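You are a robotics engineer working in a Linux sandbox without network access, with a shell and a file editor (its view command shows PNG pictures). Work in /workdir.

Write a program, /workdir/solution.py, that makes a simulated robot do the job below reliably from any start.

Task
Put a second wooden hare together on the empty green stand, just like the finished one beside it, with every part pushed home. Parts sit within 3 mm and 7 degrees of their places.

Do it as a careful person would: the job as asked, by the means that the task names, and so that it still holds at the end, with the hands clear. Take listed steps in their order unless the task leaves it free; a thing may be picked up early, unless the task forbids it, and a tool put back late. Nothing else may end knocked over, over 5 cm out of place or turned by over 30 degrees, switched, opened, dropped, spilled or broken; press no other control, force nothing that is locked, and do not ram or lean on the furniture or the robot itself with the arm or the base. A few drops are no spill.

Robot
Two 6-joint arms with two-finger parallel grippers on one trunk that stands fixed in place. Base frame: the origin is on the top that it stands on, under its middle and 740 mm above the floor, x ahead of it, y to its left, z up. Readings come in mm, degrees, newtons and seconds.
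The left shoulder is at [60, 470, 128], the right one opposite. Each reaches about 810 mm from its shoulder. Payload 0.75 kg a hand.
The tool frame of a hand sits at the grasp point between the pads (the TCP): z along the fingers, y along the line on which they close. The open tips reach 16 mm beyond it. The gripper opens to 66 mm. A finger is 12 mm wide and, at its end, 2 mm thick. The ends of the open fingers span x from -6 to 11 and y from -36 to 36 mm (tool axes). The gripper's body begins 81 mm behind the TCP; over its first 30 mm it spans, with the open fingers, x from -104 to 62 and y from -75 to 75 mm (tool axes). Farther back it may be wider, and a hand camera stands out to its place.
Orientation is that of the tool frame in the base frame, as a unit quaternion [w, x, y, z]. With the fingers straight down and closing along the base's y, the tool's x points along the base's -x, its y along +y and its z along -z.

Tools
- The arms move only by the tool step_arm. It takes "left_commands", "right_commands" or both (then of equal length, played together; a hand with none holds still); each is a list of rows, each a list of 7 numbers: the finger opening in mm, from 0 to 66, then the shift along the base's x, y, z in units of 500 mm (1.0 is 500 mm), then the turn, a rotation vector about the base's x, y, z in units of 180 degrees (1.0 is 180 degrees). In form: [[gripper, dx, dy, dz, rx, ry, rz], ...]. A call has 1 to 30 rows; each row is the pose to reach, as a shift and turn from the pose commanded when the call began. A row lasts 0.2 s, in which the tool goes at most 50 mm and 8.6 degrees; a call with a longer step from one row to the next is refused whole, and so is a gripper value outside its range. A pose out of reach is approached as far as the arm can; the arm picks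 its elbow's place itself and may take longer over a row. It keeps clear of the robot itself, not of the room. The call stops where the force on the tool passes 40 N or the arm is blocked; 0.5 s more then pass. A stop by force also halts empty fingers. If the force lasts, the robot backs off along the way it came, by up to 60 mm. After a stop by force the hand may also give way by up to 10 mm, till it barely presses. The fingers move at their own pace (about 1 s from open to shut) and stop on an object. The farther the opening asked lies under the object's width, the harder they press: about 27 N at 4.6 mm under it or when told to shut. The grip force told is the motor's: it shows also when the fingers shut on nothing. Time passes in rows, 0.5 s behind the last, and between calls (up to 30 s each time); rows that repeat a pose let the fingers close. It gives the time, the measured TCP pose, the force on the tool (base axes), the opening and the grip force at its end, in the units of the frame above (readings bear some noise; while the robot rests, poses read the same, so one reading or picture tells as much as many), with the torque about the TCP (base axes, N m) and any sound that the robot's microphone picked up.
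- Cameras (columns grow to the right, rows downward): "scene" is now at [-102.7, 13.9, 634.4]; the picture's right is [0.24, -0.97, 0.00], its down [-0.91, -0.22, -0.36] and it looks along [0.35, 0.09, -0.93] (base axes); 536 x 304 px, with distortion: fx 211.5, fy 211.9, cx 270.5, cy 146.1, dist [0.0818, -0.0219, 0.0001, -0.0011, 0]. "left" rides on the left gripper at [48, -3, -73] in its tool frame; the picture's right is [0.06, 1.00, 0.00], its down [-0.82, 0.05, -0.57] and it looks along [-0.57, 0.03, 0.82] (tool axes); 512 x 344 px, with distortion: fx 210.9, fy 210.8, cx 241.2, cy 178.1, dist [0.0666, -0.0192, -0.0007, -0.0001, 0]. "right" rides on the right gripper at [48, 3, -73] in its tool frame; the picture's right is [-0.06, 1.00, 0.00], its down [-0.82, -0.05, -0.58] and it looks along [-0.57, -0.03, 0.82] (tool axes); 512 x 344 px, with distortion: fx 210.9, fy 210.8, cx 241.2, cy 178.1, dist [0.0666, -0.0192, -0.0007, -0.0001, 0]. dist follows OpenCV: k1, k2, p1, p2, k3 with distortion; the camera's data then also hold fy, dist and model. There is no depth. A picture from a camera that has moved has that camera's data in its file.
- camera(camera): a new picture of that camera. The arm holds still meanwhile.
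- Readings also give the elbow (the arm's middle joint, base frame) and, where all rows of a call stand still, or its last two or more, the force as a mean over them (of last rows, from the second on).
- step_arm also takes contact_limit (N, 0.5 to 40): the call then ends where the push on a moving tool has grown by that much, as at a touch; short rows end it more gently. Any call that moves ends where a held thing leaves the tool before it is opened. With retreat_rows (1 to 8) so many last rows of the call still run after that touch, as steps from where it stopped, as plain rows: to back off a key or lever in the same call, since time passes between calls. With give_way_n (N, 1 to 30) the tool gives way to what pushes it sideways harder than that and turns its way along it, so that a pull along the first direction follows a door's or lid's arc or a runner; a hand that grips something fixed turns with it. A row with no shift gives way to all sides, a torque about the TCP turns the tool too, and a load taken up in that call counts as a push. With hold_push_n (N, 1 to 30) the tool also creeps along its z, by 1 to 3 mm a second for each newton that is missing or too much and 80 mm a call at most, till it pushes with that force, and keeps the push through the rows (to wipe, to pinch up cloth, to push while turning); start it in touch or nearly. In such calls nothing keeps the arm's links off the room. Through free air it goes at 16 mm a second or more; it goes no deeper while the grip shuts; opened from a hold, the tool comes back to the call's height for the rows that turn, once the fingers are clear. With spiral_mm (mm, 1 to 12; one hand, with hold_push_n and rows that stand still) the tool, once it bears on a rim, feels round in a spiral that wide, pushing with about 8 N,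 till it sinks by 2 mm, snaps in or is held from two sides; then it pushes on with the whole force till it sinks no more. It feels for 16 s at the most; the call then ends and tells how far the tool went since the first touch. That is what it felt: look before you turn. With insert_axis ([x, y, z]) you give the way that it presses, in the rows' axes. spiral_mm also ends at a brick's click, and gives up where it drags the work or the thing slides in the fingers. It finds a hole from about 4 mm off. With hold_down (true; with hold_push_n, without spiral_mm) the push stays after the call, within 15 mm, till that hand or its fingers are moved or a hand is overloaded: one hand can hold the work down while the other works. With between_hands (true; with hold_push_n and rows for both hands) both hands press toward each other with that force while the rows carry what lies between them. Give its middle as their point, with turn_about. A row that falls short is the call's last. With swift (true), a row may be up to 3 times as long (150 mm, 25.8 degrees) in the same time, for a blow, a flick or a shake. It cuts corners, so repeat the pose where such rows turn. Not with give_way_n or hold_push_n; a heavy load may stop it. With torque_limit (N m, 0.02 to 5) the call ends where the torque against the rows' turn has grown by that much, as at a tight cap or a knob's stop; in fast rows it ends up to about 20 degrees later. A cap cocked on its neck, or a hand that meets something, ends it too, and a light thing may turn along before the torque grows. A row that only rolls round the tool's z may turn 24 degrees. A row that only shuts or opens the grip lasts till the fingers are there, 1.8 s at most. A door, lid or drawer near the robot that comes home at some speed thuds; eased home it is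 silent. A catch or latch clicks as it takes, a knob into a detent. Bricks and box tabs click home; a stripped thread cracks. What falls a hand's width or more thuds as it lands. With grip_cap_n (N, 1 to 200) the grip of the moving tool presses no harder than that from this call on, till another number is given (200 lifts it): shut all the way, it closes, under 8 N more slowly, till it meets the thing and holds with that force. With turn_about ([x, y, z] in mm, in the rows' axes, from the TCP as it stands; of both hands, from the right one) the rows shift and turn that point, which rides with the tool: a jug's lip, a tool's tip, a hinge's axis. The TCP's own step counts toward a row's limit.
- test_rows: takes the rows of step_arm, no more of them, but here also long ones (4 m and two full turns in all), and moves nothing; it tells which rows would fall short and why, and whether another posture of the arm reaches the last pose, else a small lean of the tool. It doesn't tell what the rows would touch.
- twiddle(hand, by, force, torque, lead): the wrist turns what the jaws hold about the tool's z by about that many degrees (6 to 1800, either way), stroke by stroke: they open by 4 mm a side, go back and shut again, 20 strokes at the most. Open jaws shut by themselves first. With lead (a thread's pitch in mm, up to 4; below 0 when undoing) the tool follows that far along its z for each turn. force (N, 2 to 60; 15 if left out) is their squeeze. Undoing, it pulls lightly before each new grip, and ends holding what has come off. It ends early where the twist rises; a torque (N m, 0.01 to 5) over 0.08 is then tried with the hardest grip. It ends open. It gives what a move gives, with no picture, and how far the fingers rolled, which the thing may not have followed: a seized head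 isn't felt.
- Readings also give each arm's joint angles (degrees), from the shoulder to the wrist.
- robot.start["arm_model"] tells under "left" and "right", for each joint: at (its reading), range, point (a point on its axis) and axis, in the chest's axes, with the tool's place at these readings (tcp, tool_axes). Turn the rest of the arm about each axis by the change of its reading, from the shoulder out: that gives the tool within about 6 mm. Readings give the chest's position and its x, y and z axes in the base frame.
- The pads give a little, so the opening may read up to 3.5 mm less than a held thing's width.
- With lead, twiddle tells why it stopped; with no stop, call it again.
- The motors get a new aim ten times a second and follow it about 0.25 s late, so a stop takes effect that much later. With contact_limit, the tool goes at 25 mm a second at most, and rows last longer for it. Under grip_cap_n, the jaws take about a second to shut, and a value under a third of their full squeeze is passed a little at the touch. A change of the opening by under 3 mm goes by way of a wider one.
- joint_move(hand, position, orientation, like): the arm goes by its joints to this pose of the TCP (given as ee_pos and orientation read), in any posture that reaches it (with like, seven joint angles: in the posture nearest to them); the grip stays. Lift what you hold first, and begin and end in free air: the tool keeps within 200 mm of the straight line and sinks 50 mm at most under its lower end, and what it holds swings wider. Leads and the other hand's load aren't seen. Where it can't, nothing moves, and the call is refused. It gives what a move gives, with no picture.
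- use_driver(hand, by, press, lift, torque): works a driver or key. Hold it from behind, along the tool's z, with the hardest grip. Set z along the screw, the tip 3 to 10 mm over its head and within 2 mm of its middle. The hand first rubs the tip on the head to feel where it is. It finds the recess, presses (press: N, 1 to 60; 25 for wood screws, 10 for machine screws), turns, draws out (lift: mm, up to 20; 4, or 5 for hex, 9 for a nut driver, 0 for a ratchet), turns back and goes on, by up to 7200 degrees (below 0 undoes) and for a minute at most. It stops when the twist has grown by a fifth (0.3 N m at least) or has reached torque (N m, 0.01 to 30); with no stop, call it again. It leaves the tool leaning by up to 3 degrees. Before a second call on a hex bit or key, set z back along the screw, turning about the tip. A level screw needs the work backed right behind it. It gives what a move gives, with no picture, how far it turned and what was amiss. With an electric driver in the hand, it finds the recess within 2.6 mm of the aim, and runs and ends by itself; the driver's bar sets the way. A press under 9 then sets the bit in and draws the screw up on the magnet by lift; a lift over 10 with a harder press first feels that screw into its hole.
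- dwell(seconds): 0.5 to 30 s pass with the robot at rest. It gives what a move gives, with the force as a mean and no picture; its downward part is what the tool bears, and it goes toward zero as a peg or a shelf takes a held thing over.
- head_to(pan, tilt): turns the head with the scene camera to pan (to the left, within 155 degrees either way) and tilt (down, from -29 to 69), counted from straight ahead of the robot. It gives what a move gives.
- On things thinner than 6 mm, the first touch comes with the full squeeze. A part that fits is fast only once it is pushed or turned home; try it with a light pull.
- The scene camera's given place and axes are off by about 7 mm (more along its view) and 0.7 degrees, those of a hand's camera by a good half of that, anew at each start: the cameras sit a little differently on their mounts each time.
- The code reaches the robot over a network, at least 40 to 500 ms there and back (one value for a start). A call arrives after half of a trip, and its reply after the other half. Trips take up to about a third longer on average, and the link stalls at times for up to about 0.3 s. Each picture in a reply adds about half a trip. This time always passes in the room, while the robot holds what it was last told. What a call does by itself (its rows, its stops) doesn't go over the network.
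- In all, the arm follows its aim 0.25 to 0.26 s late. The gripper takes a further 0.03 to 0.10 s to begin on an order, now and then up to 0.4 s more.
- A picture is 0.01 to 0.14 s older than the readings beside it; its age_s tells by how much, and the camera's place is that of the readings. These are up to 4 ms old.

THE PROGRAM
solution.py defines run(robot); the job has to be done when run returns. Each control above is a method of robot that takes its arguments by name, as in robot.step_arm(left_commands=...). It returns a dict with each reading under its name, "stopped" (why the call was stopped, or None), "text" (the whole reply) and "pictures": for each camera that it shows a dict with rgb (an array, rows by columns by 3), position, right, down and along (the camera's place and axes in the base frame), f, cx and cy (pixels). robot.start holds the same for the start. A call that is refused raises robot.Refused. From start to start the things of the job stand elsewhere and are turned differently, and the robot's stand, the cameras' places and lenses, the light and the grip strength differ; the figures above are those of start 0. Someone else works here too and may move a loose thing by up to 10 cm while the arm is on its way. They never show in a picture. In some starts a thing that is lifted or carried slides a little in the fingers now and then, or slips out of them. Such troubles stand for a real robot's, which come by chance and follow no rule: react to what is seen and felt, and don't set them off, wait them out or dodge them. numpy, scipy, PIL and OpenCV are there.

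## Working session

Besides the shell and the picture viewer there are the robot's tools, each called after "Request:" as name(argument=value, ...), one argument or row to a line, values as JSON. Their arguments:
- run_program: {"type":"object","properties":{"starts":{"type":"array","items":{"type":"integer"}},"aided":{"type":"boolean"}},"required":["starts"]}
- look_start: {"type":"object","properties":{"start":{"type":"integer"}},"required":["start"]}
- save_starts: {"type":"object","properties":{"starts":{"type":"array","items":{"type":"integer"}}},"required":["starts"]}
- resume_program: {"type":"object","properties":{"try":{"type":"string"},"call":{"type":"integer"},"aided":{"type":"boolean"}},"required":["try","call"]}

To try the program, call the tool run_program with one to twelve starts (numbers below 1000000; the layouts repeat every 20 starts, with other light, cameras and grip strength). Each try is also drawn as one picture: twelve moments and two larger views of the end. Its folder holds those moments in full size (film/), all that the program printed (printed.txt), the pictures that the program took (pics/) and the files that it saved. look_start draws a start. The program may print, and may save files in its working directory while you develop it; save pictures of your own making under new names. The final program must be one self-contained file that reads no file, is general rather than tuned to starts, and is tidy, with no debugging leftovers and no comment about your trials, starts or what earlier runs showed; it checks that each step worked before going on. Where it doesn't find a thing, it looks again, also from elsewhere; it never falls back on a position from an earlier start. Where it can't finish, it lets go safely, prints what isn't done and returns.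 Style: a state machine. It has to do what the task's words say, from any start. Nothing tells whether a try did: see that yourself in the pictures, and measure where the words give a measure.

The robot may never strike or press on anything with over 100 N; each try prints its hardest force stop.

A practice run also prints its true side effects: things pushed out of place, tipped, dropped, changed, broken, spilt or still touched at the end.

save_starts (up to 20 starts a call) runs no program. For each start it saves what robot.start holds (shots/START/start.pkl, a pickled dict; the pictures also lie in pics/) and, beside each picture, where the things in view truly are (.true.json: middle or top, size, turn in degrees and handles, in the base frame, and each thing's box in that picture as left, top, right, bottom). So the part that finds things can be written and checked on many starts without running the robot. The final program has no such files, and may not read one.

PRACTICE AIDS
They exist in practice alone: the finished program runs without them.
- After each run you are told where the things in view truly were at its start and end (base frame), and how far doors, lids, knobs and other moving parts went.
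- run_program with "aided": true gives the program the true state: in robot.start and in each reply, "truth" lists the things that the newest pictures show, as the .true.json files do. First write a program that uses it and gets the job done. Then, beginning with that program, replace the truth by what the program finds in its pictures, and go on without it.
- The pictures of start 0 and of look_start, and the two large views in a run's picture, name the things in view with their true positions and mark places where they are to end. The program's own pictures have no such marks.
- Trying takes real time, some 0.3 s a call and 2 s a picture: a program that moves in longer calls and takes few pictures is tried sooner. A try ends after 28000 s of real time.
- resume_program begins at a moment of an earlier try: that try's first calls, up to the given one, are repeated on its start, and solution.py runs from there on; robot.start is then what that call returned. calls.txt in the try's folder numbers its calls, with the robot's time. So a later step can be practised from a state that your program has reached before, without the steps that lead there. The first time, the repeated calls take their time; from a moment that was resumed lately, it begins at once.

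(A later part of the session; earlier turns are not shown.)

```bash
cd /workdir; cat src/i_job.py
```

```text
# ---------------------------------------------------------------- the job

TRIES = 8
HOME = 1.4
# How to hold a part on each attempt to enter its seat: aside in two directions, and twisted.
PROBES = (0, 0, 0), (0, 0, 0), (0, 0, 3.5), (0, 0, -3.5), (0.8, 0, 0), (-0.8, 0, 0), (0, 0.8, 0), (0, -0.8, 0)


class Job:
    """The state machine. Each state is a method that returns the next state, or None at the end."""

    def __init__(self, robot):
        self.robot, self.room = robot, Room([Arm(robot, "left"), Arm(robot, "right")])
        self.finder = Finder(robot, self.room)
        self.tries, self.setbacks, self.standing_out = Counter(), [], {}
        self.arm = self.watcher = self.part = self.grasp = self.planner = None
        self.origin = self.target = self.seat = self.offset = self.probes = None
        self.calibrated, self.watch_posts = False, []

    def run(self):
        state = self.survey
        while state:
            try:
                state = state()
            except (Blocked, self.robot.Refused, ValueError, np.linalg.LinAlgError) as trouble:
                print("Setback:", trouble)
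                state = self.recover if state != self.finish else None

    def may_try(self, what, limit):
        self.tries[what] += 1
        return self.tries[what] <= limit

    # ---- finding out and choosing

    def survey(self):
        """Finds the stand, calibrates the arms on it and finds the parts."""
        if not self.may_try("survey", 3):
            return self.finish
        if not any(self.finder.find_stands(self.finder.overview(pan)) for pan in (0, 25, -25)):
            return self.survey
        pictures = self.finder.calibrate()
        if pictures is None:
            return self.survey
        self.calibrated = True
        self.finder.search(pictures, 2)
        return self.choose

    def choose(self):
        """Decides which part is next and how to take it up."""
        room, finder = self.room, self.finder
        due = [kind for kind in KINDS if room.free_seats(kind) and self.tries[kind] < TRIES * len(kind.seats)
               and not (kind in NEEDS and room.free_seats(NEEDS[kind]))]
        if not due:
            return self.review
        kind = due[0]
        self.tries[kind] += 1
        overview = finder.take_stock()
        finder.search([overview], 2, finder.clutter)
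        if not any(part.kind is kind for part in room.loose):
            finder.search([finder.overview()] + finder.sweep(), 5)
        parts = sorted((part for part in room.loose if part.kind is kind), key=lambda part: part.pose[2, 2])
        others = [part for part in room.loose if part.kind is not kind and not part.engaged]
        boxed_in = [part for part in others if kind is BODY and self.tries[kind] < 4 and Planner(room, part).boxed_in()]
        in_the_way = [other for other in others if any(norm(other.middle - part.middle) < 90 for part in parts)]
        for part in boxed_in + parts + in_the_way:
            self.planner = Planner(room, part, finder.free_spots(overview, part), self.setbacks, part.kind is kind)
            grip = self.planner.first_grip()
            if grip:
                self.part, (self.arm, self.grasp, self.arm.grip) = part, grip
                return self.pick
        self.tries[kind] += 2
        if parts:
            return self.choose
        room.set_fitted(room.fitted + [(kind, room.free_seats(kind)[0])])
        return self.examine

    # ---- handling a part

    def pick(self):
        """Takes the part up, and measures how it sits in the fingers."""
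        arm, part, grasp, finder = self.arm, self.part, self.grasp, self.finder
        self.setbacks.append((arm, part.pose @ grasp.hand))
        self.room.travel(arm, part.pose @ grasp.hand @ shift(z=-APPROACH))
        for back in (16, 0):
            if finder.see_loose(arm, part) < FAINT:
                self.room.loose.remove(part)
                self.withdraw(0 if back else APPROACH - 16)
                return self.choose
            hand = part.pose @ grasp.hand
            if back:
                arm.glide(hand @ shift(z=-back))
        if arm.creep(hand, hand[:3, 2], stride=4, push=4, spread=0.5) > 2.5:
            raise Blocked(f"the fingers did not get round the {part.kind.name}")
        arm.relax()
        opening = arm.opening
        arm.set_grip(0)
        if not max(3, grasp.width - 5) < arm.opening < grasp.width + 4:
            arm.set_grip(opening)
            self.room.loose.remove(part)
            raise Blocked(f"the grip missed the {part.kind.name}")
        in_hand = inverse(arm.hand) @ part.pose
        part.in_hand = shift(y=-(in_hand @ grasp.hand)[1, 3]) @ in_hand
        arm.load, part.width, part.twists = part, arm.opening, 0.0
        self.origin, self.watch_posts, self.tries["carry"] = part.pose, [], 0
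        if part.engaged:
            self.draw_out()
        else:
            arm.glide(shift(z=22) @ arm.hand, 8)
        part.engaged = False
        finder.see_held([arm.look()], part)
        self.setbacks.pop()
        return self.carry

    def draw_out(self):
        """Pulls the held part gently out of a slot or off its seat."""
        arm, kind = self.arm, self.part.kind
        way = -(arm.hand @ self.part.in_hand)[:3, :3] @ kind.way
        if arm.creep(shift(*(kind.travel + 6) * way) @ arm.hand, way, stride=4, push=9) > 5:
            raise Blocked(f"the {kind.name} did not come free")

    def carry(self):
        """Decides where the held part goes."""
        self.target, self.seat = self.planner.destination(self.arm, self.grasp, self.may_try("carry", 3))
        if self.target:
            return self.approach
        if self.seat is None or self.tries["carry"] > 5:
            self.seat = self.origin
        return self.set_down if self.tries["carry"] < 8 else self.lower

    def set_down(self):
        """Puts the part on a free spot, to be taken up anew."""
        arm, part = self.arm, self.part
        self.room.travel(arm, shift(z=25) @ self.seat @ inverse(part.in_hand))
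        self.finder.see_held([arm.look()], part)
        arm.glide(shift(z=9) @ self.seat @ inverse(part.in_hand))
        arm.creep(shift(z=-12) @ self.seat @ inverse(part.in_hand), -Z, push=2.5, spread=0.8)
        return self.let_go

    def lower(self):
        """Lowers the part straight down, where there is no way to a better spot."""
        arm, part = self.arm, self.part
        if self.may_try(("lower", part), 2):
            resting_place = self.room.laid(part.kind.shape, arm.hand @ part.in_hand)
            arm.creep(shift(z=-8) @ resting_place @ inverse(part.in_hand), -Z, stride=5, push=2.5, spread=1)
        return self.let_go

    def let_go(self):
        """Leaves the part where it is, as a loose one."""
        part = self.part
        self.release()
        part.certainty = stiffness((3, 3, 2, 5, 5, 5))
        if self.finder.see_loose(self.arm, part) < SEEN:
            self.room.loose.remove(part)
        return self.choose

    def release(self):
        """Opens the fingers as far as there is room, and draws them back."""
        arm, part = self.arm, self.part
        arm.relax()
        part.pose, part.in_hand, arm.load = arm.hand @ part.in_hand, None, None
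        things = self.room.things(part)
        openings = [min(arm.opening + spare, MAX_OPENING) for spare in (16, 11, 7)]
        arm.set_grip(next((wide for wide in openings if clearance(hand_shapes(arm.hand, wide), things, 1) >= 1), openings[-1]))
        self.withdraw(APPROACH)

    def withdraw(self, distance):
        """Draws the hand back along its fingers, or as far as the arm can."""
        arm = self.arm
        for back in np.arange(distance, 0, -8):
            if arm.slack(arm.joints_for(arm.hand @ shift(z=-back))) > 0:
                return arm.glide(arm.hand @ shift(z=-back), 12)

    # ---- putting a part in

    def sight(self):
        """Looks at the held part and its seat. Returns how far it is out of the seat, and its offset to the side."""
        kind, (number, spin) = self.part.kind, self.target
        self.seat = self.finder.see_seat(self.arm, self.watcher, number) @ spin
        miss = carry(inverse(self.seat) @ self.part.pose, kind.joint) - kind.joint
        return -miss @ kind.way, miss - (miss @ kind.way) * kind.way

    def aim(self, out):
        """The pose of the hand that holds the part so far out of its seat."""
        return self.seat @ shift(*-out * self.part.kind.way) @ self.offset @ inverse(self.part.in_hand)

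    def course(self, out):
        """That pose, the way into the seat, and the point of the hand that enters first."""
        kind = self.part.kind
        return self.aim(out), self.seat[:3, :3] @ kind.way, carry(self.part.in_hand, kind.joint)

    def approach(self):
        """Brings the part before its seat, and the other hand's camera to its side."""
        arm, kind = self.arm, self.part.kind
        self.seat, self.offset = self.planner.seated(*self.target), np.eye(4)
        self.probes = iter(PROBES)
        self.setbacks.append((arm, self.aim(0)))
        self.room.travel(arm, self.aim(kind.travel + HOVER))
        hands = [self.aim(kind.travel + 5), self.aim(0), self.aim(0) @ shift(z=-APPROACH), arm.hand]
        point = carry(self.seat, kind.joint - (kind.travel + 5) * kind.way)
        self.watcher = self.finder.post_watcher(arm, point, hands, self.watch_posts)
        if self.watcher:
            self.watch_posts.append(self.watcher.camera_at(self.watcher.joints)[:3, 3])
        self.sight()
        return self.line_up

    def line_up(self):
        """Holds the part just short of its seat, squarely before it."""
        arm, kind, probe = self.arm, self.part.kind, next(self.probes, None)
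        if probe is None:
            raise Blocked(f"the {kind.name} would not enter its seat")
        self.offset = shift(*np.dot(probe[:2], [X, np.cross(kind.way, X)])) @ turn(kind.way, probe[2])
        for _ in range(4):
            if norm(difference(self.aim(0), arm.hand)[3:]) > 14:
                self.setbacks.pop()
                self.watch_posts = []
                return self.carry
            arm.glide(self.aim(kind.travel + 14), 8)
            self.sight()
            miss = difference(self.aim(kind.travel + 14), arm.hand, carry(self.part.in_hand, kind.joint))
            if norm(miss[:3]) < 5 and norm(miss[3:]) < 5:
                return self.enter
        raise Blocked(f"the {kind.name} could not be lined up")

    def enter(self):
        """Centres the part on its seat, and feels it in by a few millimetres."""
        arm, kind = self.arm, self.part.kind
        for depth, push in ((-6, 3), (4.5, 3), (4.5, 4.5)):
            arm.thread(*self.course(kind.travel), depth, push)
            out, aside = self.sight()
            if out < kind.travel - 2.5 and norm(aside) < 3:
                self.offset[:3, 3] = aside
                return self.push_home
        arm.relax()
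        arm.glide(shift(*-14 * self.course(0)[1]) @ arm.hand, 8)
        return self.line_up

    def push_home(self):
        """Slides the part to the end of its seat and lets go of it."""
        for _ in range(3):
            self.arm.creep(*self.course(-2 if self.part.kind.way[2] else -1), stride=3, push=3, spread=0.7)
            out, self.offset[:3, 3] = self.sight()
            if out < 1.6:
                break
        self.release()
        self.setbacks.pop()
        self.room.loose.remove(self.part)
        self.room.set_fitted(self.room.fitted + [(self.part.kind, self.target[0])])
        return self.check

    # ---- checking

    def check(self):
        """Looks at the part that was last put in, from where the hands are."""
        kind, number = self.room.fitted[-1]
        found, out = self.finder.judge(self.finder.watch(self.arm, self.watcher), kind, number)
        home = found.score > 0.3 and found.count > 30 and out < (3.5 if kind is ARM else HOME)
        return self.choose if home else self.examine

    def examine(self):
        """Looks at the part that was last put in, from two new sides."""
        room, (kind, number) = self.room, self.room.fitted[-1]
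        point = carry(room.stand @ kind.seats[number], kind.shape.middle)
        self.assess(self.finder.view_hare(point, 2, 170, (kind, number)), kind, number)
        return self.press

    def assess(self, pictures, kind, number):
        """Notes what is to be done about a part of the hare: nothing, pressing it in, or putting it in anew."""
        room = self.room
        if not pictures:
            return
        found, out = self.finder.judge(pictures, kind, number)
        self.standing_out.pop((kind, number), None)
        if found.count < 25 or found.score > SEEN and out < HOME:
            return
        if found.score > SEEN and kind is ARM:
            self.standing_out[kind, number] = out
        elif kind not in [NEEDS.get(other) for other, _ in room.fitted]:
            room.set_fitted([entry for entry in room.fitted if entry != (kind, number)])
            if found.score > SEEN:
                room.loose.append(Part(kind, found.pose, stiffness((2, 2, 2, 2, 2, 2)), engaged=True))

    def press(self):
        """Pushes an arm of the hare that stands out home with the shut fingertips."""
        room = self.room
        entry = next((entry for entry in self.standing_out if self.may_try(entry, 5)), None)
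        if entry is None:
            return self.choose
        kind, number = entry
        planner, seat = Planner(room, Part(kind, None, None), setbacks=self.setbacks), room.stand @ kind.seats[number]
        choice = cheapest(product(room.arms, pokes()), lambda arm, poke: planner.awkwardness(arm, seat @ poke.hand),
                          lambda arm, poke: planner.fitting(arm, poke, seat))[1]
        if choice is None:
            return self.press
        arm, poke = self.arm, _ = choice

        def aim(out):
            return room.stand @ kind.seats[number] @ shift(*-out * kind.way) @ poke.hand

        self.setbacks.append((arm, aim(0)))
        arm.set_grip(30)
        room.travel(arm, aim(kind.travel + HOVER))
        self.finder.agree([arm.look()])
        arm.set_grip(0)
        arm.glide(aim(self.standing_out[entry] + 6), 8)
        arm.creep(aim(-0.7 - 0.7 * self.tries[entry]), seat[:3, :3] @ kind.way, spread=0.8)
        arm.relax()
        arm.glide(aim(kind.travel + HOVER))
        self.setbacks.pop()
        del self.standing_out[entry]
        return self.press

    def review(self):
        """Looks at the whole hare from all round."""
        room = self.room
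        if not self.may_try("review", 7):
            return self.finish
        pictures = self.finder.view_hare(carry(room.stand, [-10, 0, 85]), 4, 220)
        before = len(room.fitted)
        for kind, number in room.fitted[::-1]:
            self.assess(pictures, kind, number)
        to_press = any(self.tries[entry] < 5 for entry in self.standing_out)
        return self.press if to_press or len(room.fitted) < before else self.finish

    # ---- trouble and the end

    def recover(self):
        """Gets clear after a move that failed."""
        room, arm = self.room, self.arm
        if not self.may_try("recover", 30):
            return self.finish
        if not self.calibrated:
            return self.survey
        if arm is None:
            return self.choose
        arm.relax()
        if arm.load and arm.opening < 0.6 * arm.load.width:
            room.loose.remove(arm.load)
            arm.load = None
        if arm.load is None:
            self.withdraw(APPROACH if arm.hand[2, 3] < 200 else 0)
            return self.choose
        if self.may_try(("back off", self.part.kind, self.tries[self.part.kind], self.tries["carry"]), 2):
            if self.part.engaged or clearance(arm.shapes()[4:], [(room.hare, room.stand)]) < 5:
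                self.draw_out()
            elif arm.hand[2, 3] < 60:
                arm.glide(shift(z=25) @ arm.hand, 8)
        return self.carry

    def finish(self):
        """Takes the hands away and tells what is not done."""
        room = self.room
        for arm in room.arms:
            try:
                if arm.load:
                    self.lower()
                    self.release()
                room.park(arm)
            except Blocked as trouble:
                print(f"The {arm.side} arm could not park:", trouble)
        undone = [f"{kind.name} not fitted" for kind in KINDS for _ in room.free_seats(kind)]
        undone += [f"{kind.name} stands {out:.1f} mm out" for (kind, _), out in self.standing_out.items()]
        print("Not done: " + ", ".join(undone) if undone else "The hare is complete.")


def run(robot):
    Job(robot).run()
```

```bash
cd /workdir; cat src/h_finder.py
```

```text
# ---------------------------------------------------------------- finding things

ON_TABLE = (20, 20, 1, 0.3, 0.3, 20)
NEARBY = (4, 4, 3, 0.6, 0.6, 2.5)
IN_FINGERS = (1.2, 0.6, 1.2, 1.5, 3, 1.5)
# Scores of a fit: for a thing that is known to be there, for one that may not be, and for one that leaves no doubt.
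FAINT, SEEN, PLAIN = 0.14, 0.22, 0.4
TWISTS = np.arange(-45, 45, 0.5)
PART_PAINTS = sorted({kind.paint for kind in KINDS})
FIELD = np.stack(np.meshgrid(np.arange(-100, 560, 4.0), np.arange(-480, 481, 4.0), [0.0], indexing="ij"), -1)[:, :, 0]
# Views of the stand for the right arm, mirrored for the left: shift of the aim, azimuth, elevation, distance.
SURVEY = (((0, 0), 60, 65, 270), ((0, 0), 10, 60, 230), ((20, -130), 0, 75, 290), ((0, -120), 90, 65, 280),
          ((0, 0), 90, 88, 240), ((0, 0), 130, 50, 250), ((40, -40), 185, 65, 260), ((30, -130), 180, 80, 280))


class Finder:
    """Takes the pictures and keeps the room's knowledge up to date."""

    def __init__(self, robot, room):
        self.robot, self.room = robot, room
        self.head_error, self.head_tint = np.eye(4), BOARD_TINT
        self.clutter = 0

    def overview(self, pan=0):
        """A picture from the head, with both arms out of the way."""
        self.room.park_both()
        self.robot.head_to(pan=pan, tilt=68)
        picture = Picture(self.robot.camera(camera="scene")["pictures"]["scene"], self.head_tint)
        picture.pose = self.head_error @ picture.pose
        picture.bystanders = [shape for arm in self.room.arms for shape in arm.shapes()] + self.room.fixtures()
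        return picture

    def look_at(self, point, earlier=(), others=(), distance=190, elevation=45):
        """A list with a close picture of a point, from a side that adds to the earlier ones; empty if there is no way."""
        room, eyes = self.room, [picture.pose[:3, 3] for picture in earlier]
        for arm, joints in islice(room.lookouts(room.arms, point, eyes, others, distance, elevation), 5):
            try:
                arm.grip = MAX_OPENING
                room.park(room.other(arm))
                room.go(arm, joints, 20)
                return [arm.look()]
            except Blocked:
                continue
        return []

    def look_round(self, point, count, others=(), distance=190, elevation=45):
        pictures = []
        for _ in range(count):
            pictures += self.look_at(point, pictures, others, distance, elevation)
        return pictures

    # ---- the stand, the finished hare and the board

    def find_stands(self, picture):
        """Finds the empty stand and the finished hare roughly. Returns whether it did."""
        count, labels, stats, centres = cv2.connectedComponentsWithStats(np.uint8(picture.paints[GREEN] > 127))
        places = [picture.on_level(centres[k], STAND_TOP) for k in range(1, count) if stats[k, cv2.CC_STAT_AREA] > 60]
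        places = [place for place in places if norm(place) < 800]
        found = []
        for shape, reach in ((STAND, 20), (FINISHED_HARE, 60)):
            poses = [shift(*place[:2]) @ spin for place in places for spin in spins(24)]
            poses = shortlist([picture], shape, poses, grid(reach, 4), 4, band=6)
            best = poses and best_fit([picture], shape, poses, stiffness((9, 9, 6, 0.7, 0.7, 9)), reaches=(3, 2, 1.5))
            if not best or best.score < FAINT:
                return False
            found.append(levelled(best.pose))
            places = [place for place in places if norm((place - found[0][:3, 3])[:2]) > 70]
        stand, self.room.model = found
        # From this far off the empty stand looks much the same from either end; it faces as the finished one does.
        self.room.stand = max((stand @ spin for spin in spins(2)), key=lambda pose: pose[:3, 0] @ self.room.model[:3, 0])
        self.room.board = self.room.stand @ shift(5)
        return True

    def calibrate(self):
        """Looks at the stand from many sides with each hand. Returns the pictures, or None if it saw too little."""
        room, sightings, pictures = self.room, [], []
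        first_guess = room.stand
        for arm in room.arms:
            arm.find_fingers([arm.look()])
            own = []
            for (dx, dy), azimuth, elevation, distance in SURVEY:
                target = room.stand[:3, 3] + [dx, dy * arm.sign, 10]
                try:
                    room.travel(arm, arm.viewpoint(target, azimuth * arm.sign, elevation, distance), 35)
                except Blocked:
                    continue
                picture, others = arm.look(), [(FINISHED_HARE, room.model)]
                own.append(picture)
                if len(own) == 1:
                    arm.gauge()
                pose = slide([picture], STAND, room.stand, grid(60, 4), others, 7)[1]
                found = fit([picture], STAND, pose, stiffness((15, 15, 15, 4, 4, 4)), others, (10, 7, 5, 3, 2, 1.5, 1.5))
                if found.score > 0.35 and found.count > 80:
                    weight = np.linalg.cholesky(loosened(found.information / 2, [0.3] * 3 + [0.15] * 3)).T
                    sightings.append((arm, picture.joints, inverse(picture.pose) @ found.pose, weight))
                    room.stand = calibrate(room.arms, sightings, first_guess)
            if sum(sighting[0] is arm for sighting in sightings) < 4:
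                return None
            arm.find_fingers(own)
            room.stand = calibrate(room.arms, sightings, first_guess)
            arm.tint = board_tint([arm.place(picture) for picture in own], room.stand @ shift(5))
            pictures += own
        for picture in pictures:
            picture.arm.place(picture).balance(picture.arm.tint)
        correction = room.stand @ inverse(first_guess)
        room.model = correction @ room.model
        room.board = self.measure(pictures, BOARD, correction @ room.board)
        pictures.insert(0, self.calibrate_head())
        room.model = self.measure(pictures, FINISHED_HARE, room.model)
        return pictures

    def calibrate_head(self):
        """Corrects the head camera's pose and tint by the stand and the board. Returns its picture."""
        picture, things = self.overview(), joined([(BOARD, self.room.board), (STAND, self.room.stand)])
        pose = slide([picture], things, np.eye(4), grid(40, 3), band=6)[1]
        error = inverse(fit([picture], things, pose, stiffness((9, 9, 9, 0.8, 0.8, 1)), reaches=(4, 3, 2, 1.5, 1.5)).pose)
        picture.pose, self.head_error = error @ picture.pose, error @ self.head_error
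        self.head_tint = board_tint([picture], self.room.board)
        picture.balance(self.head_tint)
        return picture

    def measure(self, pictures, shape, pose, reach=24):
        """The pose of one of the big things that stand level on the table."""
        others = [thing for thing in self.room.things() if thing[0] is not shape]
        pose = slide(pictures, shape, pose, grid(reach, 3), others, 4)[1]
        return levelled(fit(pictures, shape, pose, stiffness(ON_TABLE), others, (8, 5, 3, 2, 1.5)).pose)

    # ---- loose parts

    def take_stock(self):
        """Forgets the parts that are no longer where they were, and follows the stand. Returns the overview."""
        room, picture = self.room, self.overview()
        room.stand = levelled(room.stand)
        room.loose = [part for part in room.loose
                      if vote([picture], [part.kind.paint], part.middle + grid(7, 2)[None], []).max() > 0.2]
        pose = slide([picture], room.hare, room.stand, grid(120, 4), band=6)[1]
        if norm(difference(pose, room.stand)[:3]) > 12:
            room.stand = shortlist([picture], room.hare, [pose @ spin for spin in spins(36)], grid(12, 3), 1, band=6)[0]
            room.stand = self.measure([picture] + self.look_round(room.stand[:3, 3], 2, distance=260), room.hare, room.stand)
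        if not room.missing():
            self.clutter = maximum_filter(self.blobs([picture]), (1, 5, 5)).clip(0)
        return picture

    def blobs(self, pictures):
        """For each paint of the parts, how much it stands out at each point of the field."""
        room = self.room
        ground, known = FIELD + room.support(FIELD)[..., None] * Z, room.things() + [(BOARD, room.board)]
        votes = np.max([vote(pictures, PART_PAINTS, ground + height * Z, known) for height in (6, 20)], 0)
        return gaussian_filter(votes, (0, 1.3, 1.3)) - gaussian_filter(votes, (0, 12, 12))

    def spots(self, pictures, clutter):
        """Places that show the paint of a missing part, the likeliest first: strength, point and kinds."""
        room, spots, blobs = self.room, [], self.blobs(pictures) - clutter
        for layer, row, column in np.argwhere((blobs == maximum_filter(blobs, (1, 9, 9))) & (blobs > 0.1)):
            point, kinds = FIELD[row, column], [kind for kind in room.missing() if kind.paint == PART_PAINTS[layer]]
            if kinds and all(norm((point - arm.shoulder)[:2]) > ARM_BASE.high[0] + 15 for arm in room.arms):
                spots.append((blobs[layer, row, column], point + (room.support(point) + 12) * Z, kinds))
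        for slot in RACK_SLOTS if EAR in room.missing() else ():
            point = carry(room.board @ slot, EAR.shape.middle)
            if all(norm(part.middle - point) > 10 for part in room.loose):
                spots.append((0.12 + 2 * vote(pictures, [EAR.paint], point + grid(3, 1.5)[None], []).max(), point, [EAR]))
        return sorted(spots, key=itemgetter(0), reverse=True)

    def search(self, pictures, patience, clutter=0):
        """Inspects the likeliest spots till all parts are known, or till too many spots have held none."""
        room, tried = self.room, []
        while room.missing() and patience:
            spots = [(strength, point, kinds) for strength, point, kinds in self.spots(pictures, clutter)
                     if not any(paint == kinds[0].paint and norm(point - earlier) < 20 for paint, earlier in tried)]
            if not spots:
                break
            room.unknown = [point for strength, point, _ in spots if strength > 0.3]
            _, point, kinds = spots[0]
            tried.append((kinds[0].paint, point))
            patience -= not self.inspect(point, kinds)
        room.unknown = []

    def sweep(self):
        """Hand pictures that together cover the table round the board."""
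        points = [carry(self.room.board, [x, y, 0]) for y, x in product((-300, -100, 100, 300), (-120, 120))]
        return [picture for point in points for picture in self.look_at(point, distance=280, elevation=70)]

    def inspect(self, point, kinds):
        """Looks at a spot from two sides and notes the part that lies there. Returns whether there is one."""
        room = self.room
        others = room.things() + room.fixtures()
        pictures = self.look_round(point, 2, others)
        for picture in pictures:
            picture.paints = picture.paints * (1 - cover(picture, room.things()))
        if not pictures:
            return False
        options = [(self.identify(pictures, kind, point), kind) for kind in kinds]
        found, kind = max(options, key=lambda option: evidence(option[0]))
        for other in kinds if FAINT < found.score < PLAIN and len(pictures) > 1 else ():
            propped = self.identify_propped(pictures, other, point)
            if propped.score > 0.3 and evidence(propped) > evidence(found) + 10:
                found, kind = propped, other
        if found.score < SEEN or found.count < 40 or clearance([(kind.shape, found.pose)], room.things()) < -5:
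            return False
        room.loose.append(self.squared(Part(kind, found.pose, loosened(found.information, (2.5, 2.5, 2, 0.7, 0.7, 0.7)))))
        return True

    def identify(self, pictures, kind, point):
        """The best fit of a kind of part near a point, among all the ways in which it can lie."""
        room, shape = self.room, kind.shape
        beyond = np.abs(carry(inverse(room.board), point)[:2]) - BOARD.high[:2]
        outward = room.board[:3, beyond.argmax()] * np.sign(carry(inverse(room.board), point)[beyond.argmax()])
        attitudes = [spin @ resting(shape, up) for up, _ in kind.rests for spin in spins(18)]
        if abs(beyond.max()) < 50:
            attitudes += [turn(np.cross(Z, outward), lean) @ pose for lean in (10, 22) for pose in attitudes[:18]]
        poses = [shift(*point[:2]) @ attitude for attitude in attitudes]
        for reach, step, keep in ((32, 4, 30), (4.5, 1.5, 8)):
            poses = shortlist(pictures, shape, [room.laid(shape, pose) for pose in poses], grid(reach, step), keep, band=1 + step / 2)
        if kind is EAR:
            poses += [slide(pictures, shape, room.board @ slot, grid(6, 1.5))[1] for slot in RACK_SLOTS
                      if norm(carry(room.board @ slot, shape.middle) - point) < 30]
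        return self.refine(pictures, shape, poses, stiffness((6, 6, 2, 8, 8, 12)))

    def identify_propped(self, pictures, kind, point):
        """The best fit of a kind of part near a point, in any attitude in which something may prop it up."""
        shape = kind.shape
        place = shift(*triangulate(pictures, kind.paint, point, 0.7 * shape.radius))
        poses = [place @ frame(attitude, -attitude @ shape.middle) for attitude in Rotation.random(700, 0).as_matrix()]
        poses = shortlist(pictures, shape, poses, cloud(14, 4.5), 16, band=4)
        poses = [nudge(pose, np.r_[0, 0, 0, lean], shape.middle) for pose in poses for lean in cloud(12, 12)]
        found = self.refine(pictures, shape, shortlist(pictures, shape, poses, cloud(5, 2), 10), stiffness((6, 6, 6, 12, 12, 12)))
        gap = clearance([(shape, found.pose)], self.room.floor() + self.room.things())
        return found if -6 < gap < 5 else found._replace(score=0)

    def refine(self, pictures, shape, poses, prior):
        """The best fit near one of these poses, or turned from there about the shape's own axis."""
        others = self.room.things() + [(BOARD, self.room.board)]
        found = best_fit(pictures, shape, poses, prior, others, (5, 3, 2, 1.5))
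        found = best_fit(pictures, shape, [found.pose @ spin for spin in spins(12)], prior, others, (5, 3, 2, 1.5))
        return fit(pictures, shape, found.pose, prior, others, (2.5, 1.5, 1.5))

    def squared(self, part):
        """The feet and the collar are alike on both faces, and an ear in the rack is turned just as the rack is."""
        if part.kind in (FEET, COLLAR) and part.pose[2, 2] < 0:
            part.pose = nudge(part.pose, np.r_[0, 0, 0, 180 * part.pose[:3, 0]], part.kind.shape.middle)
        for slot in RACK_SLOTS if part.kind is EAR else ():
            error = difference(self.room.board @ slot, part.pose, EAR.shape.middle)
            if norm(error[:3]) < 8 and angle_between(part.pose[:3, 2], Z) < 20:
                part.pose = nudge(part.pose, error * [0, 0, 0, 1, 1, 1], EAR.shape.middle)
                part.certainty = part.certainty + stiffness((99, 99, 99, 0.5, 0.5, 0.5))
                part.engaged = True
        return part

    def see_loose(self, arm, part):
        """Refines a loose part's pose from where the hand is. Returns the score of the fit."""
        picture, shape = arm.look(), part.kind.shape
        others = self.room.things(part) + [(BOARD, self.room.board)]
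        found = best_fit([picture], shape, [part.pose, slide([picture], shape, part.pose, grid(7, 1), others)[1]],
                         part.certainty, others)
        part.pose, part.certainty = found.pose, loosened(found.information, (0.7, 0.7, 0.7, 0.3, 0.3, 0.3))
        self.squared(part)
        return found.score

    def free_spots(self, picture, part):
        """Flat places with room round them, where a part can be set down."""
        room, spots = self.room, []
        things = room.things(part) + room.fixtures()
        holders = carry(room.board, [piece.middle for piece in BOARD.pieces[1:]])
        for x, y in product((-135, -45, 45, 135), range(-220, 221, 40)):
            spot = carry(room.board, [x, y, 0])
            firm = abs(x) < BOARD.high[0] or vote([picture], [OAK], spot + grid(40, 8)[None], []).min() > 0.1
            gap = min(clearance([(UNKNOWN_PART, shift(*spot))], things, 60), norm(holders - spot).min() - 50)
            if firm and gap > 10:
                spots.append((abs(spot[1]) / 4 - gap, spot))
        return [spot for _, spot in sorted(spots, key=itemgetter(0))[:6]]

    # ---- the held part and the hare

    def post_watcher(self, arm, point, hands, earlier):
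        """Brings the other camera to see a point from a new side, clear of this arm at these poses. Returns its arm."""
        room = self.room
        busy = [shape for hand in hands for shape in arm.shapes(arm.joints_for(hand), arm.opening + 16)]
        others = room.things() + room.fixtures() + arm.shapes(arm.joints_for(hands[0]))[:4]
        eyes = [arm.camera_at(arm.joints)[:3, 3], *earlier]
        for watcher, joints in islice(room.lookouts([room.other(arm)], point, eyes, others, 165, 27, busy), 4):
            try:
                watcher.grip = MAX_OPENING
                room.go(watcher, joints, 20)
                return watcher
            except Blocked:
                continue
        return None

    def watch(self, arm, watcher):
        """Pictures from the hand that watches, if there is one, and from the hand at work."""
        pictures = [hand.look() for hand in (arm, watcher) if hand][::-1]
        if watcher:
            pictures[0].bystanders = arm.shapes()[:4]
        return self.agree(pictures, arm.shapes()[4:])

    def find_hare(self, picture, others):
        """The pose in which a picture shows the unfinished hare, or None."""
        room = self.room
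        others = [*others, *(thing for thing in room.things() if thing[0] is not room.hare)]
        found = fit([picture], room.hare, room.stand, stiffness(NEARBY), others)
        if found.score < PLAIN:
            planes = grid(16, 1.6), grid(12, 1.5) @ picture.pose[:3, :3].T
            poses = [slide([picture], room.hare, room.stand, offsets, others)[1] for offsets in planes]
            poses += shortlist([picture], room.hare, [room.stand @ turn(Z, angle) for angle in (-21, -14, -7, 7, 14, 21)],
                               planes[0], 1, others)
            found = best_fit([picture], room.hare, [found.pose, *poses], stiffness(NEARBY), others)
        return found.pose if found.score > FAINT and found.count > 40 else None

    def agree(self, pictures, others=()):
        """Takes the hare's pose from the last picture, and corrects the poses of the other pictures by it."""
        room, kept = self.room, pictures[-1:]
        for picture in pictures[::-1]:
            pose = self.find_hare(picture, others)
            if pose is not None and picture is pictures[-1]:
                room.stand = pose
            elif pose is not None:
                picture.pose = room.stand @ inverse(pose) @ picture.pose
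                kept.insert(0, picture)
        return kept

    def view_hare(self, point, count, distance, without=None):
        """Pictures of a point of the hare from several sides."""
        room = self.room
        others = [(assembly([entry for entry in room.fitted if entry != without]), room.stand)] if without else []
        return self.agree(self.look_round(point, count, others + room.things()[1:] + room.fixtures(), distance, 30))

    def firmness(self, part, hand):
        """Information matrix of a held part's pose. The egg's twist is left to the sight of its peg."""
        untwisted = stiffness((99, 99, 99, 99, 99, 0.1), hand @ part.in_hand)
        return stiffness(IN_FINGERS, hand) + untwisted * (part.kind is EGG)

    def see_held(self, pictures, part):
        """Measures how a part sits in the fingers of the hand that took the last picture, also after it has slid."""
        hand, shape = pictures[-1].arm.hand, part.kind.shape
        others, prior = self.room.things() + [(BOARD, self.room.board)], self.firmness(part, hand)
        expected = hand @ part.in_hand

        def merit(option):
            change = difference(option.pose, expected, shape.middle)
            return evidence(option) - 8 - norm(change[:3]) / 2 - norm(change[3:]) / 5 if option.score > 0.3 else -np.inf

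        found = fit(pictures, shape, expected, prior, others)
        if found.score < PLAIN:
            offsets = grid(14, 1.5)[:, [0, 2, 1]] @ hand[:3, :3].T
            poses = (nudge(expected, np.r_[0, 0, 0, angle * hand[:3, 1]], shape.middle) for angle in range(-48, 49, 6))
            moved = max((fit(pictures, shape, pose, prior, others) for pose in shortlist(pictures, shape, poses, offsets, 3, others, 1.2)),
                        key=merit)
            found = moved if merit(moved) > evidence(found) else found
        if part.kind in (BODY, HEAD):
            backward = fit(pictures, shape, found.pose @ turn(Z, 180), prior, others)
            found = backward if evidence(backward) > evidence(found) + 10 else found
        part.pose = found.pose if found.score > FAINT else expected
        if part.kind is EGG:
            self.see_peg(pictures, part, others)
        part.in_hand = inverse(hand) @ part.pose

    def see_peg(self, pictures, egg, others):
        """Finds how the egg's square peg is turned, which its round shell does not show."""
        tip = carry(egg.pose, EGG.joint)
        if tip[2] < self.room.support(tip) + 1:
            return
        found = best_fit(pictures, EGG_PEG, [egg.pose @ turn(Z, angle) for angle in range(-45, 45, 15)],
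                         stiffness((0.3, 0.3, 0.3, 0.3, 0.3, 15), egg.pose), others + [(EGG_SHELL, egg.pose)], (3, 2, 2, 1.5, 1.5))
        apart = (TWISTS - heading(inverse(egg.pose) @ found.pose) + 45) % 90 - 45
        votes = 0.75 * egg.twists + (0.01 + found.score * found.count) * np.exp(-0.5 * (apart / 4) ** 2)
        egg.pose, egg.twists = egg.pose @ turn(Z, TWISTS[votes.argmax()]), np.roll(votes, len(votes) // 2 - votes.argmax())

    def see_seat(self, arm, watcher, number):
        """Measures the held part and its seat together. Returns the seat's pose."""
        room, part, pictures = self.room, arm.load, self.watch(arm, watcher)
        self.see_held(pictures, part)
        host, others = HOSTS.get(part.kind), room.things()[1:]
        if host:
            others.append((assembly([entry for entry in room.fitted if entry[0] is not host]), room.stand))
        shape, place = (host.shape, host.seats[0]) if host else (room.hare, np.eye(4))
        guesses = [(shape, room.stand @ place, stiffness((1, 1, 1, 0.5, 0.5, 3 if host else 0.5))),
                   (part.kind.shape, part.pose, self.firmness(part, arm.hand))]
        base, held = fit_together(pictures, guesses, others, (3, 2, 1.5))
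        if min(base.score, held.score) < FAINT:
            raise Blocked(f"lost sight of the {part.kind.name} or its seat")
        part.pose, part.in_hand = held.pose, inverse(arm.hand) @ held.pose
        return base.pose @ inverse(place) @ part.kind.seats[number]

    def judge(self, pictures, kind, number):
        """Measures one part of the hare against the rest. Returns its fit, and how far it stands out of its seat."""
        room, seat = self.room, kind.seats[number]
        rest = assembly([entry for entry in room.fitted if entry != (kind, number)])
        prior = stiffness(np.r_[0.8 + 3 * np.abs(kind.way), 3, 3, 4], room.stand @ seat)
        results = []
        for out in range(0, int(kind.travel) + 5, 4):
            guesses = [(rest, room.stand, stiffness(NEARBY)), (kind.shape, room.stand @ seat @ shift(*-out * kind.way), prior)]
            stand, found = fit_together(pictures, guesses, room.things()[1:])
            results.append((found, -(inverse(stand.pose @ seat) @ found.pose)[:3, 3] @ kind.way))
            if found.score > PLAIN:
                break
        return max(results, key=lambda result: evidence(result[0]))
```

```bash
cd /workdir; cat src/f_room.py src/g_planner.py
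```

```text
# ---------------------------------------------------------------- the room

# The table, and the space behind and beside the robot, which the arms stay out of.
BOUNDS = Shape([(piece, OAK) for piece in (
    box(-900, 900, -1200, 1200, -50, 0), box(-900, -230, -1200, 1200, 0, 900),
    box(-900, 900, 620, 1200, 0, 150), box(-900, 900, -1200, -620, 0, 150))])
BOUNDS.skin = np.zeros((0, 3))
# Views of a point: elevation, distance beyond the one that is wished for, and squint.
LOOKOUTS = [(30, 0, 27), (45, 0, 27), (60, 10, 27), (30, 35, 27), (45, 40, 27), (60, 50, 27), (75, 40, 27), (60, 110, 27),
            (80, 120, 27), *product((20, 32), (20, 50, 80, 120), (12,)), (45, 80, 12), (45, 120, 12)]


@dataclass(eq=False)
class Part:
    kind: Kind
    pose: np.ndarray                # where it lies
    certainty: np.ndarray           # information matrix of that pose
    engaged: bool = False           # whether it sits in a slot or on a peg
    in_hand: np.ndarray = None      # while it is held: its pose in the hand's frame,
    width: float = 0.0              # the opening of the fingers,
    twists: np.ndarray = 0.0        # and for the egg, the votes for each twist of its peg

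    @property
    def middle(self):
        return carry(self.pose, self.kind.shape.middle)


class Room:
    """What is known to stand where, and the ways that keep clear of it."""

    def __init__(self, arms):
        self.arms = arms
        self.stand = self.board = self.model = None
        self.loose, self.unknown = [], []
        self.fitted, self.hare = [], STAND

    def set_fitted(self, fitted):
        self.fitted, self.hare = fitted, assembly(fitted)

    def free_seats(self, kind):
        return [number for number in range(len(kind.seats)) if (kind, number) not in self.fitted]

    def missing(self):
        """The kinds of which a part is needed but not yet found."""
        return [kind for kind in KINDS if sum(part.kind is kind for part in self.loose) < len(self.free_seats(kind))]

    def floor(self):
        return [(BOUNDS, np.eye(4))] + [(BOARD, self.board)] * (self.board is not None)

    def things(self, without=None):
        standing = [(self.hare, self.stand), (FINISHED_HARE, self.model)]
        standing += [(part.kind.shape, part.pose) for part in self.loose if part is not without and part.in_hand is None]
        return [thing for thing in standing if thing[1] is not None]

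    def other(self, arm):
        return self.arms[self.arms[0] is arm]

    def fixtures(self):
        return [(TRUNK, np.eye(4))] + [(ARM_BASE, shift(*arm.shoulder[:2])) for arm in self.arms]

    def obstacles(self, without=None):
        unknown = [(UNKNOWN_PART, shift(*spot[:2])) for spot in self.unknown]
        return self.floor() + self.things(without) + self.fixtures() + unknown

    def support(self, points):
        """Height of the table, the board or the stand under each point."""
        def over(shape, pose):
            return (np.abs(carry(inverse(pose), points)[..., :2]) < shape.high[:2]).all(-1)

        return np.maximum(over(BOARD, self.board) * BOARD_TOP, over(STAND, self.stand) * STAND_TOP)

    def laid(self, shape, pose):
        """A pose raised or lowered till the shape touches what is under it."""
        points = carry(pose, shape.skin)
        return shift(z=(self.support(points) - points[:, 2]).max()) @ pose

    def route(self, arm, goal, margin):
        """Postures that lead to the goal clear of everything, or None."""
        def raised(joints, height):
            hand = arm.hand_at(joints)
            inward = unit(np.r_[(arm.shoulder - hand[:3, 3])[:2], 0])
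            for pull in range(0, 200, 20):
                lifted = arm.joints_for(shift(*(height * Z + pull * inward)) @ hand)
                if lifted[2] > 30:
                    lifted[5] = joints[5] if abs(lifted[5] - joints[5]) > 90 else lifted[5]
                    return lifted.clip(JOINT_RANGE[:, 0] + 3, JOINT_RANGE[:, 1] - 3)
            return joints

        def clear(a, b):
            sweep = np.abs(b - a) @ [9, 8, 7, 4, 4, 2]
            for share in np.random.default_rng(0).permutation(np.linspace(0, 1, int(sweep / 20) + 2)):
                shapes = arm.shapes(a + (b - a) * share, opening)
                need = min(margin, *(gap + norm(difference(shapes[0][1], hand)[:3]) / 8 for hand, gap in ends))
                if clearance(shapes, obstacles, need) < need:
                    return False
            return True

        opening = max(arm.opening, arm.grip)
        obstacles = self.obstacles() + self.other(arm).shapes()
        ends = [(arm.hand_at(joints), clearance(arm.shapes(joints, opening), obstacles) - 2) for joints in (arm.joints, goal)]
        if ends[1][1] < -4:
            return None
        if clear(arm.joints, goal):
            return [goal]
        heights = (0, 40, 80, 130, 190, 250)
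        ups = {h: raised(arm.joints, h) if h else arm.joints for h in heights}
        downs = {h: raised(goal, h) if h else goal for h in heights}
        can_rise = lru_cache(None)(lambda h: not h or clear(arm.joints, ups[h]))
        can_sink = lru_cache(None)(lambda h: not h or clear(downs[h], goal))
        for up, down in sorted(product(heights, heights), key=sum)[1:]:
            if can_rise(up) and can_sink(down) and clear(ups[up], downs[down]):
                return [ups[up]] * (up > 0) + [downs[down]] * (down > 0) + [goal]
        chance = np.random.default_rng(0)
        for _ in range(100):
            via = arm.joints + (goal - arm.joints) * chance.random(6) + chance.normal([0, -12, -12, 0, 0, 0], 12)
            if arm.slack(via) > 3 and clear(arm.joints, via) and clear(via, goal):
                return [via, goal]
        return None

    def go(self, arm, goal, *margins):
        """Brings an arm to a posture, keeping the first of these margins that it can."""
        routes = (self.route(arm, goal, margin) for margin in margins if arm.slack(goal) > 0)
        route = next(filter(None, routes), None)
        if route is None:
            raise Blocked("no clear way")
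        arm.follow(route, settle=2)
        if norm(difference(arm.hand, arm.hand_at(goal))[:3]) > 25:
            raise Blocked("the arm fell short")

    def park(self, arm):
        if np.abs(arm.joints - arm.rest).max() > 4:
            self.go(arm, arm.rest, 30, 18, 10, 4)

    def park_both(self):
        """Parks the arms, first the one that has a wide way out."""
        for arm in sorted(self.arms, key=lambda arm: (self.route(arm, arm.rest, 30) is None, -arm.hand[2, 3])):
            self.park(arm)

    def travel(self, arm, hand, margin=18.0):
        """Parks the other arm and brings this one to a pose of the hand."""
        self.park(self.other(arm))
        self.go(arm, arm.joints_for(hand), margin, 0.6 * margin)

    def hidden(self, point, eye, others):
        """Whether one of these things stands between an eye and a point."""
        for shape, pose in others:
            back = inverse(pose)
            if any(ray_depth(piece, carry(back, eye), carry(back, [point]))[0] < 0.9 for piece in shape.pieces):
                return True
        return False

    def lookouts(self, arms, point, eyes, others, distance, elevation, busy=()):
        """Arms and postures for a close look at a point: first those that add most to the views from these eyes."""
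        options, obstacles = [], self.obstacles() + list(busy)
        for arm, azimuth, (slope, extra, squint) in product(arms, range(0, 360, 20), LOOKOUTS):
            hand = arm.viewpoint(point, azimuth, slope, distance + extra, squint)
            joints, eye = arm.joints_for(hand), carry(hand, inverse(arm.camera_to_hand)[:3, 3])
            if arm.slack(joints) > 5:
                apart = [angle_between(eye - point, earlier - point) for earlier in eyes]
                apart = min([70] + apart + [180 - angle for angle in apart])
                cost = extra / 30 + abs(slope - elevation) / 25 - apart / 12 + np.abs(joints - arm.joints).max() / 120
                options.append((cost, arm, joints, eye))
        for _, arm, joints, eye in sorted(options, key=itemgetter(0)):
            if not self.hidden(point, eye, others) and clearance(arm.shapes(joints, MAX_OPENING), obstacles, 18) >= 18:
                yield arm, joints
# ---------------------------------------------------------------- choosing grasps

APPROACH = 45.0
HOVER = 20.0
# Costs of setting a part down for a new grip: once, and of having to do so a second and a third time.
DETOUR, SECOND_DETOUR, THIRD_DETOUR = 8.0, 30.0, 60.0


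def cheapest(options, bound, cost, limit=np.inf):
    """The least cost under limit and its option, given a quick lower bound of the cost."""
    best = np.inf, None
    for least, option in sorted(((bound(*option), option) for option in options), key=itemgetter(0)):
        if least >= min(limit, best[0]):
            break
        price = cost(*option)
        if price < min(limit, best[0]):
            best = price, option
    return best


class Planner:
    """Works out how to take up one part and where to bring it: to a seat, or to a spot for a new grip."""

    def __init__(self, room, part, spots=(), setbacks=(), due=True):
        self.room, self.part, self.kind, self.setbacks, self.due = room, part, part.kind, setbacks, due
        self.obstacles = room.obstacles(part)
        self.holds = list(product(room.arms, self.kind.grasps))
        self.targets = [(number, spin) for number in room.free_seats(self.kind) for spin in spins(self.kind.turns)]
        self.stopovers = [(room.laid(self.kind.shape, shift(*spot) @ spin @ resting(self.kind.shape, up)), cost)
                          for up, cost in self.kind.rests if np.isfinite(cost) for spot in spots for spin in spins(12)]
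        for name in ("taking", "seat_bound", "seating", "onward_bound", "onward"):
            setattr(self, name, lru_cache(None)(getattr(self, name)))

    def awkwardness(self, arm, hand, *more):
        """The cost of having the hand at these poses, which lie close together; inf where it cannot be."""
        if hand[2, 2] > -0.4:
            return np.inf
        postures = [arm.joints_for(pose) for pose in (hand, *more)]
        slack = min(arm.slack(joints) for joints in postures)
        if slack < 3 or np.ptp(postures, axis=0).max() > 90:
            return np.inf
        misses = [difference(hand, tried) / [30, 30, 30, 20, 20, 20] for which, tried in self.setbacks if which is arm]
        return max(0, 1 - slack / 20) * 2 + sum(8 * np.exp(-miss @ miss) for miss in misses)

    def tightness(self, arm, hand, opening, obstacles):
        """The cost of coming to a pose along the fingers, between these things."""
        as_read = hand @ inverse(arm.tool(arm.joints_for(hand)) @ TOOL_TO_HAND)
        floor, gap = clearance(hand_shapes(hand, opening), obstacles[:2], 2), 8.0
        for back in (0, 15, APPROACH):
            shapes = arm.shapes(arm.joints_for(hand @ shift(z=-back)), opening)[:4]
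            gap = min(gap, clearance(shapes[:1], obstacles[2:], 8), clearance(shapes[1:], obstacles, 14) - 6,
                      clearance(shapes, [(TRUNK, as_read)], 8))
        return np.inf if min(gap, floor) < -2 else (1 - gap / 8) ** 2 * 4 + max(0, 1 - floor) * 4

    def handling(self, arm, grasp, pose):
        """The cost and the finger opening for taking the part from a pose, or for leaving it there."""
        hand = pose @ grasp.hand
        cost = self.awkwardness(arm, hand, hand @ shift(z=-APPROACH), shift(z=30) @ hand)
        best = np.inf, 0
        for spare, extra in ((18, 0), (11, 0.6), (7, 1.5)) if np.isfinite(cost) else ():
            if best[0] > extra:
                opening = min(grasp.width + spare, MAX_OPENING)
                best = min(best, (self.tightness(arm, hand, opening, self.obstacles) + extra, opening))
        return cost + best[0], best[1]

    def taking(self, arm, grasp):
        return self.handling(arm, grasp, self.part.pose)

    def seated(self, number, spin):
        return self.room.stand @ self.kind.seats[number] @ spin

    def fitting(self, arm, grasp, pose):
        """The cost of bringing the part into this seated pose."""
        hand = pose @ grasp.hand
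        hover = pose @ shift(*-(self.kind.travel + HOVER) * self.kind.way) @ grasp.hand
        cost = self.awkwardness(arm, hand, hover, hand @ shift(z=-APPROACH))
        if np.isinf(cost):
            return cost
        hare = [(self.room.hare, self.room.stand)]
        shut, opened = hand_shapes(hand, grasp.width), hand_shapes(hand, grasp.width + 5)
        gap = min(clearance([shut[0], opened[0]], hare, 2), clearance(opened[1:], hare, 8) - 5)
        others = [thing for thing in self.obstacles if thing[0] is not self.room.hare]
        cost += max(0, 65 - arm.joints_for(hand)[2]) / 10
        return cost + self.tightness(arm, hand, grasp.width + 5, others) + (np.inf if gap < -1 else max(0, 1 - gap) * 3)

    def seat_bound(self, arm, grasp):
        return min(self.awkwardness(arm, self.seated(*target) @ grasp.hand) for target in self.targets)

    def seating(self, arm, grasp):
        """The cost of the best seat for this grasp, and that seat's number and spin."""
        return cheapest(self.targets, lambda *target: self.awkwardness(arm, self.seated(*target) @ grasp.hand),
                        lambda *target: self.fitting(arm, grasp, self.seated(*target)))

    def direct(self):
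        """The cost of the best way straight to a seat, and its arm and grasp."""
        def bound(arm, grasp):
            return grasp.cost + self.seat_bound(arm, grasp) + self.awkwardness(arm, self.part.pose @ grasp.hand)

        def cost(arm, grasp):
            seat = self.seating(arm, grasp)[0]
            return seat if np.isinf(seat) else seat + grasp.cost + self.taking(arm, grasp)[0]

        return cheapest(self.holds, bound, cost)

    @cached_property
    def upright_holds(self):
        """The holds in which the part can be turned upright, each with the cost of getting it into a seat."""
        return [(arm, grasp, grasp.cost + min(self.seating(arm, grasp)[0], SECOND_DETOUR))
                for arm, grasp in self.holds if np.isfinite(self.seat_bound(arm, grasp))]

    def onward_bound(self, stop):
        pose = self.stopovers[stop][0]
        return min([THIRD_DETOUR] + [rest + self.awkwardness(arm, pose @ grasp.hand) for arm, grasp, rest in self.upright_holds])

    def onward(self, stop):
        """The cost of the way on from a stopover."""
        pose = self.stopovers[stop][0]
        return min(THIRD_DETOUR, cheapest(self.upright_holds, lambda arm, grasp, rest: rest + self.awkwardness(arm, pose @ grasp.hand),
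                                          lambda arm, grasp, rest: rest + self.handling(arm, grasp, pose)[0], THIRD_DETOUR)[0])

    def detour(self, holds, limit):
        """The cost of the best way over a stopover for holds (arm, grasp, cost so far), and the hold and the stop."""
        def bound(arm, grasp, spent, stop):
            pose, risk = self.stopovers[stop]
            cost = spent + DETOUR + risk + self.awkwardness(arm, pose @ grasp.hand)
            return cost + self.onward_bound(stop) if cost < limit else np.inf

        def cost(arm, grasp, spent, stop):
            pose, risk = self.stopovers[stop]
            cost = spent + DETOUR + risk + self.handling(arm, grasp, pose)[0]
            return cost + self.onward(stop) if cost < limit else np.inf

        return cheapest([(*hold, stop) for hold in holds for stop in range(len(self.stopovers))], bound, cost, limit)

    def boxed_in(self):
        """Whether the hare will be in the way of taking up the part, once it has grown up to the part's turn."""
        hare = assembly([(kind, number) for kind in KINDS[:KINDS.index(self.kind) + 1] for number in range(len(kind.seats))][:-1])
        grown = Planner(self.room, self.part)
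        grown.obstacles.append((hare, self.room.stand))
        return all(grown.taking(*hold)[0] > 10 for hold in self.holds)

    def first_grip(self):
        """The arm, the grasp and the opening with which to take up the part, or None."""
        cost, hold = self.direct() if self.due else (np.inf, None)
        if cost > DETOUR + 2:
            holds = [(arm, grasp, grasp.cost / 2 + self.taking(arm, grasp)[0]) for arm, grasp in self.holds]
            holds = sorted((hold for hold in holds if np.isfinite(hold[2])), key=itemgetter(2))
            hold = self.detour(holds[:40], cost)[1] or hold
        return hold and (*hold[:2], self.taking(*hold[:2])[1])

    def destination(self, arm, planned, may_fit):
        """For the part as it sits in this hand: a seat's number and spin, or else a pose to set it down in."""
        grasp = Grasp(inverse(self.part.in_hand), self.part.width, 0)
        if norm(difference(grasp.hand, planned.hand) / [4, 4, 4, 8, 8, 8]) < 1:
            grasp = planned
        cost, target = self.seating(arm, grasp) if may_fit and self.due else (np.inf, None)
        choice = self.detour([(arm, grasp, 0)], cost)[1] if cost > DETOUR + 4 else None
        return (None, self.stopovers[choice[-1]][0]) if choice else (target, None)
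```

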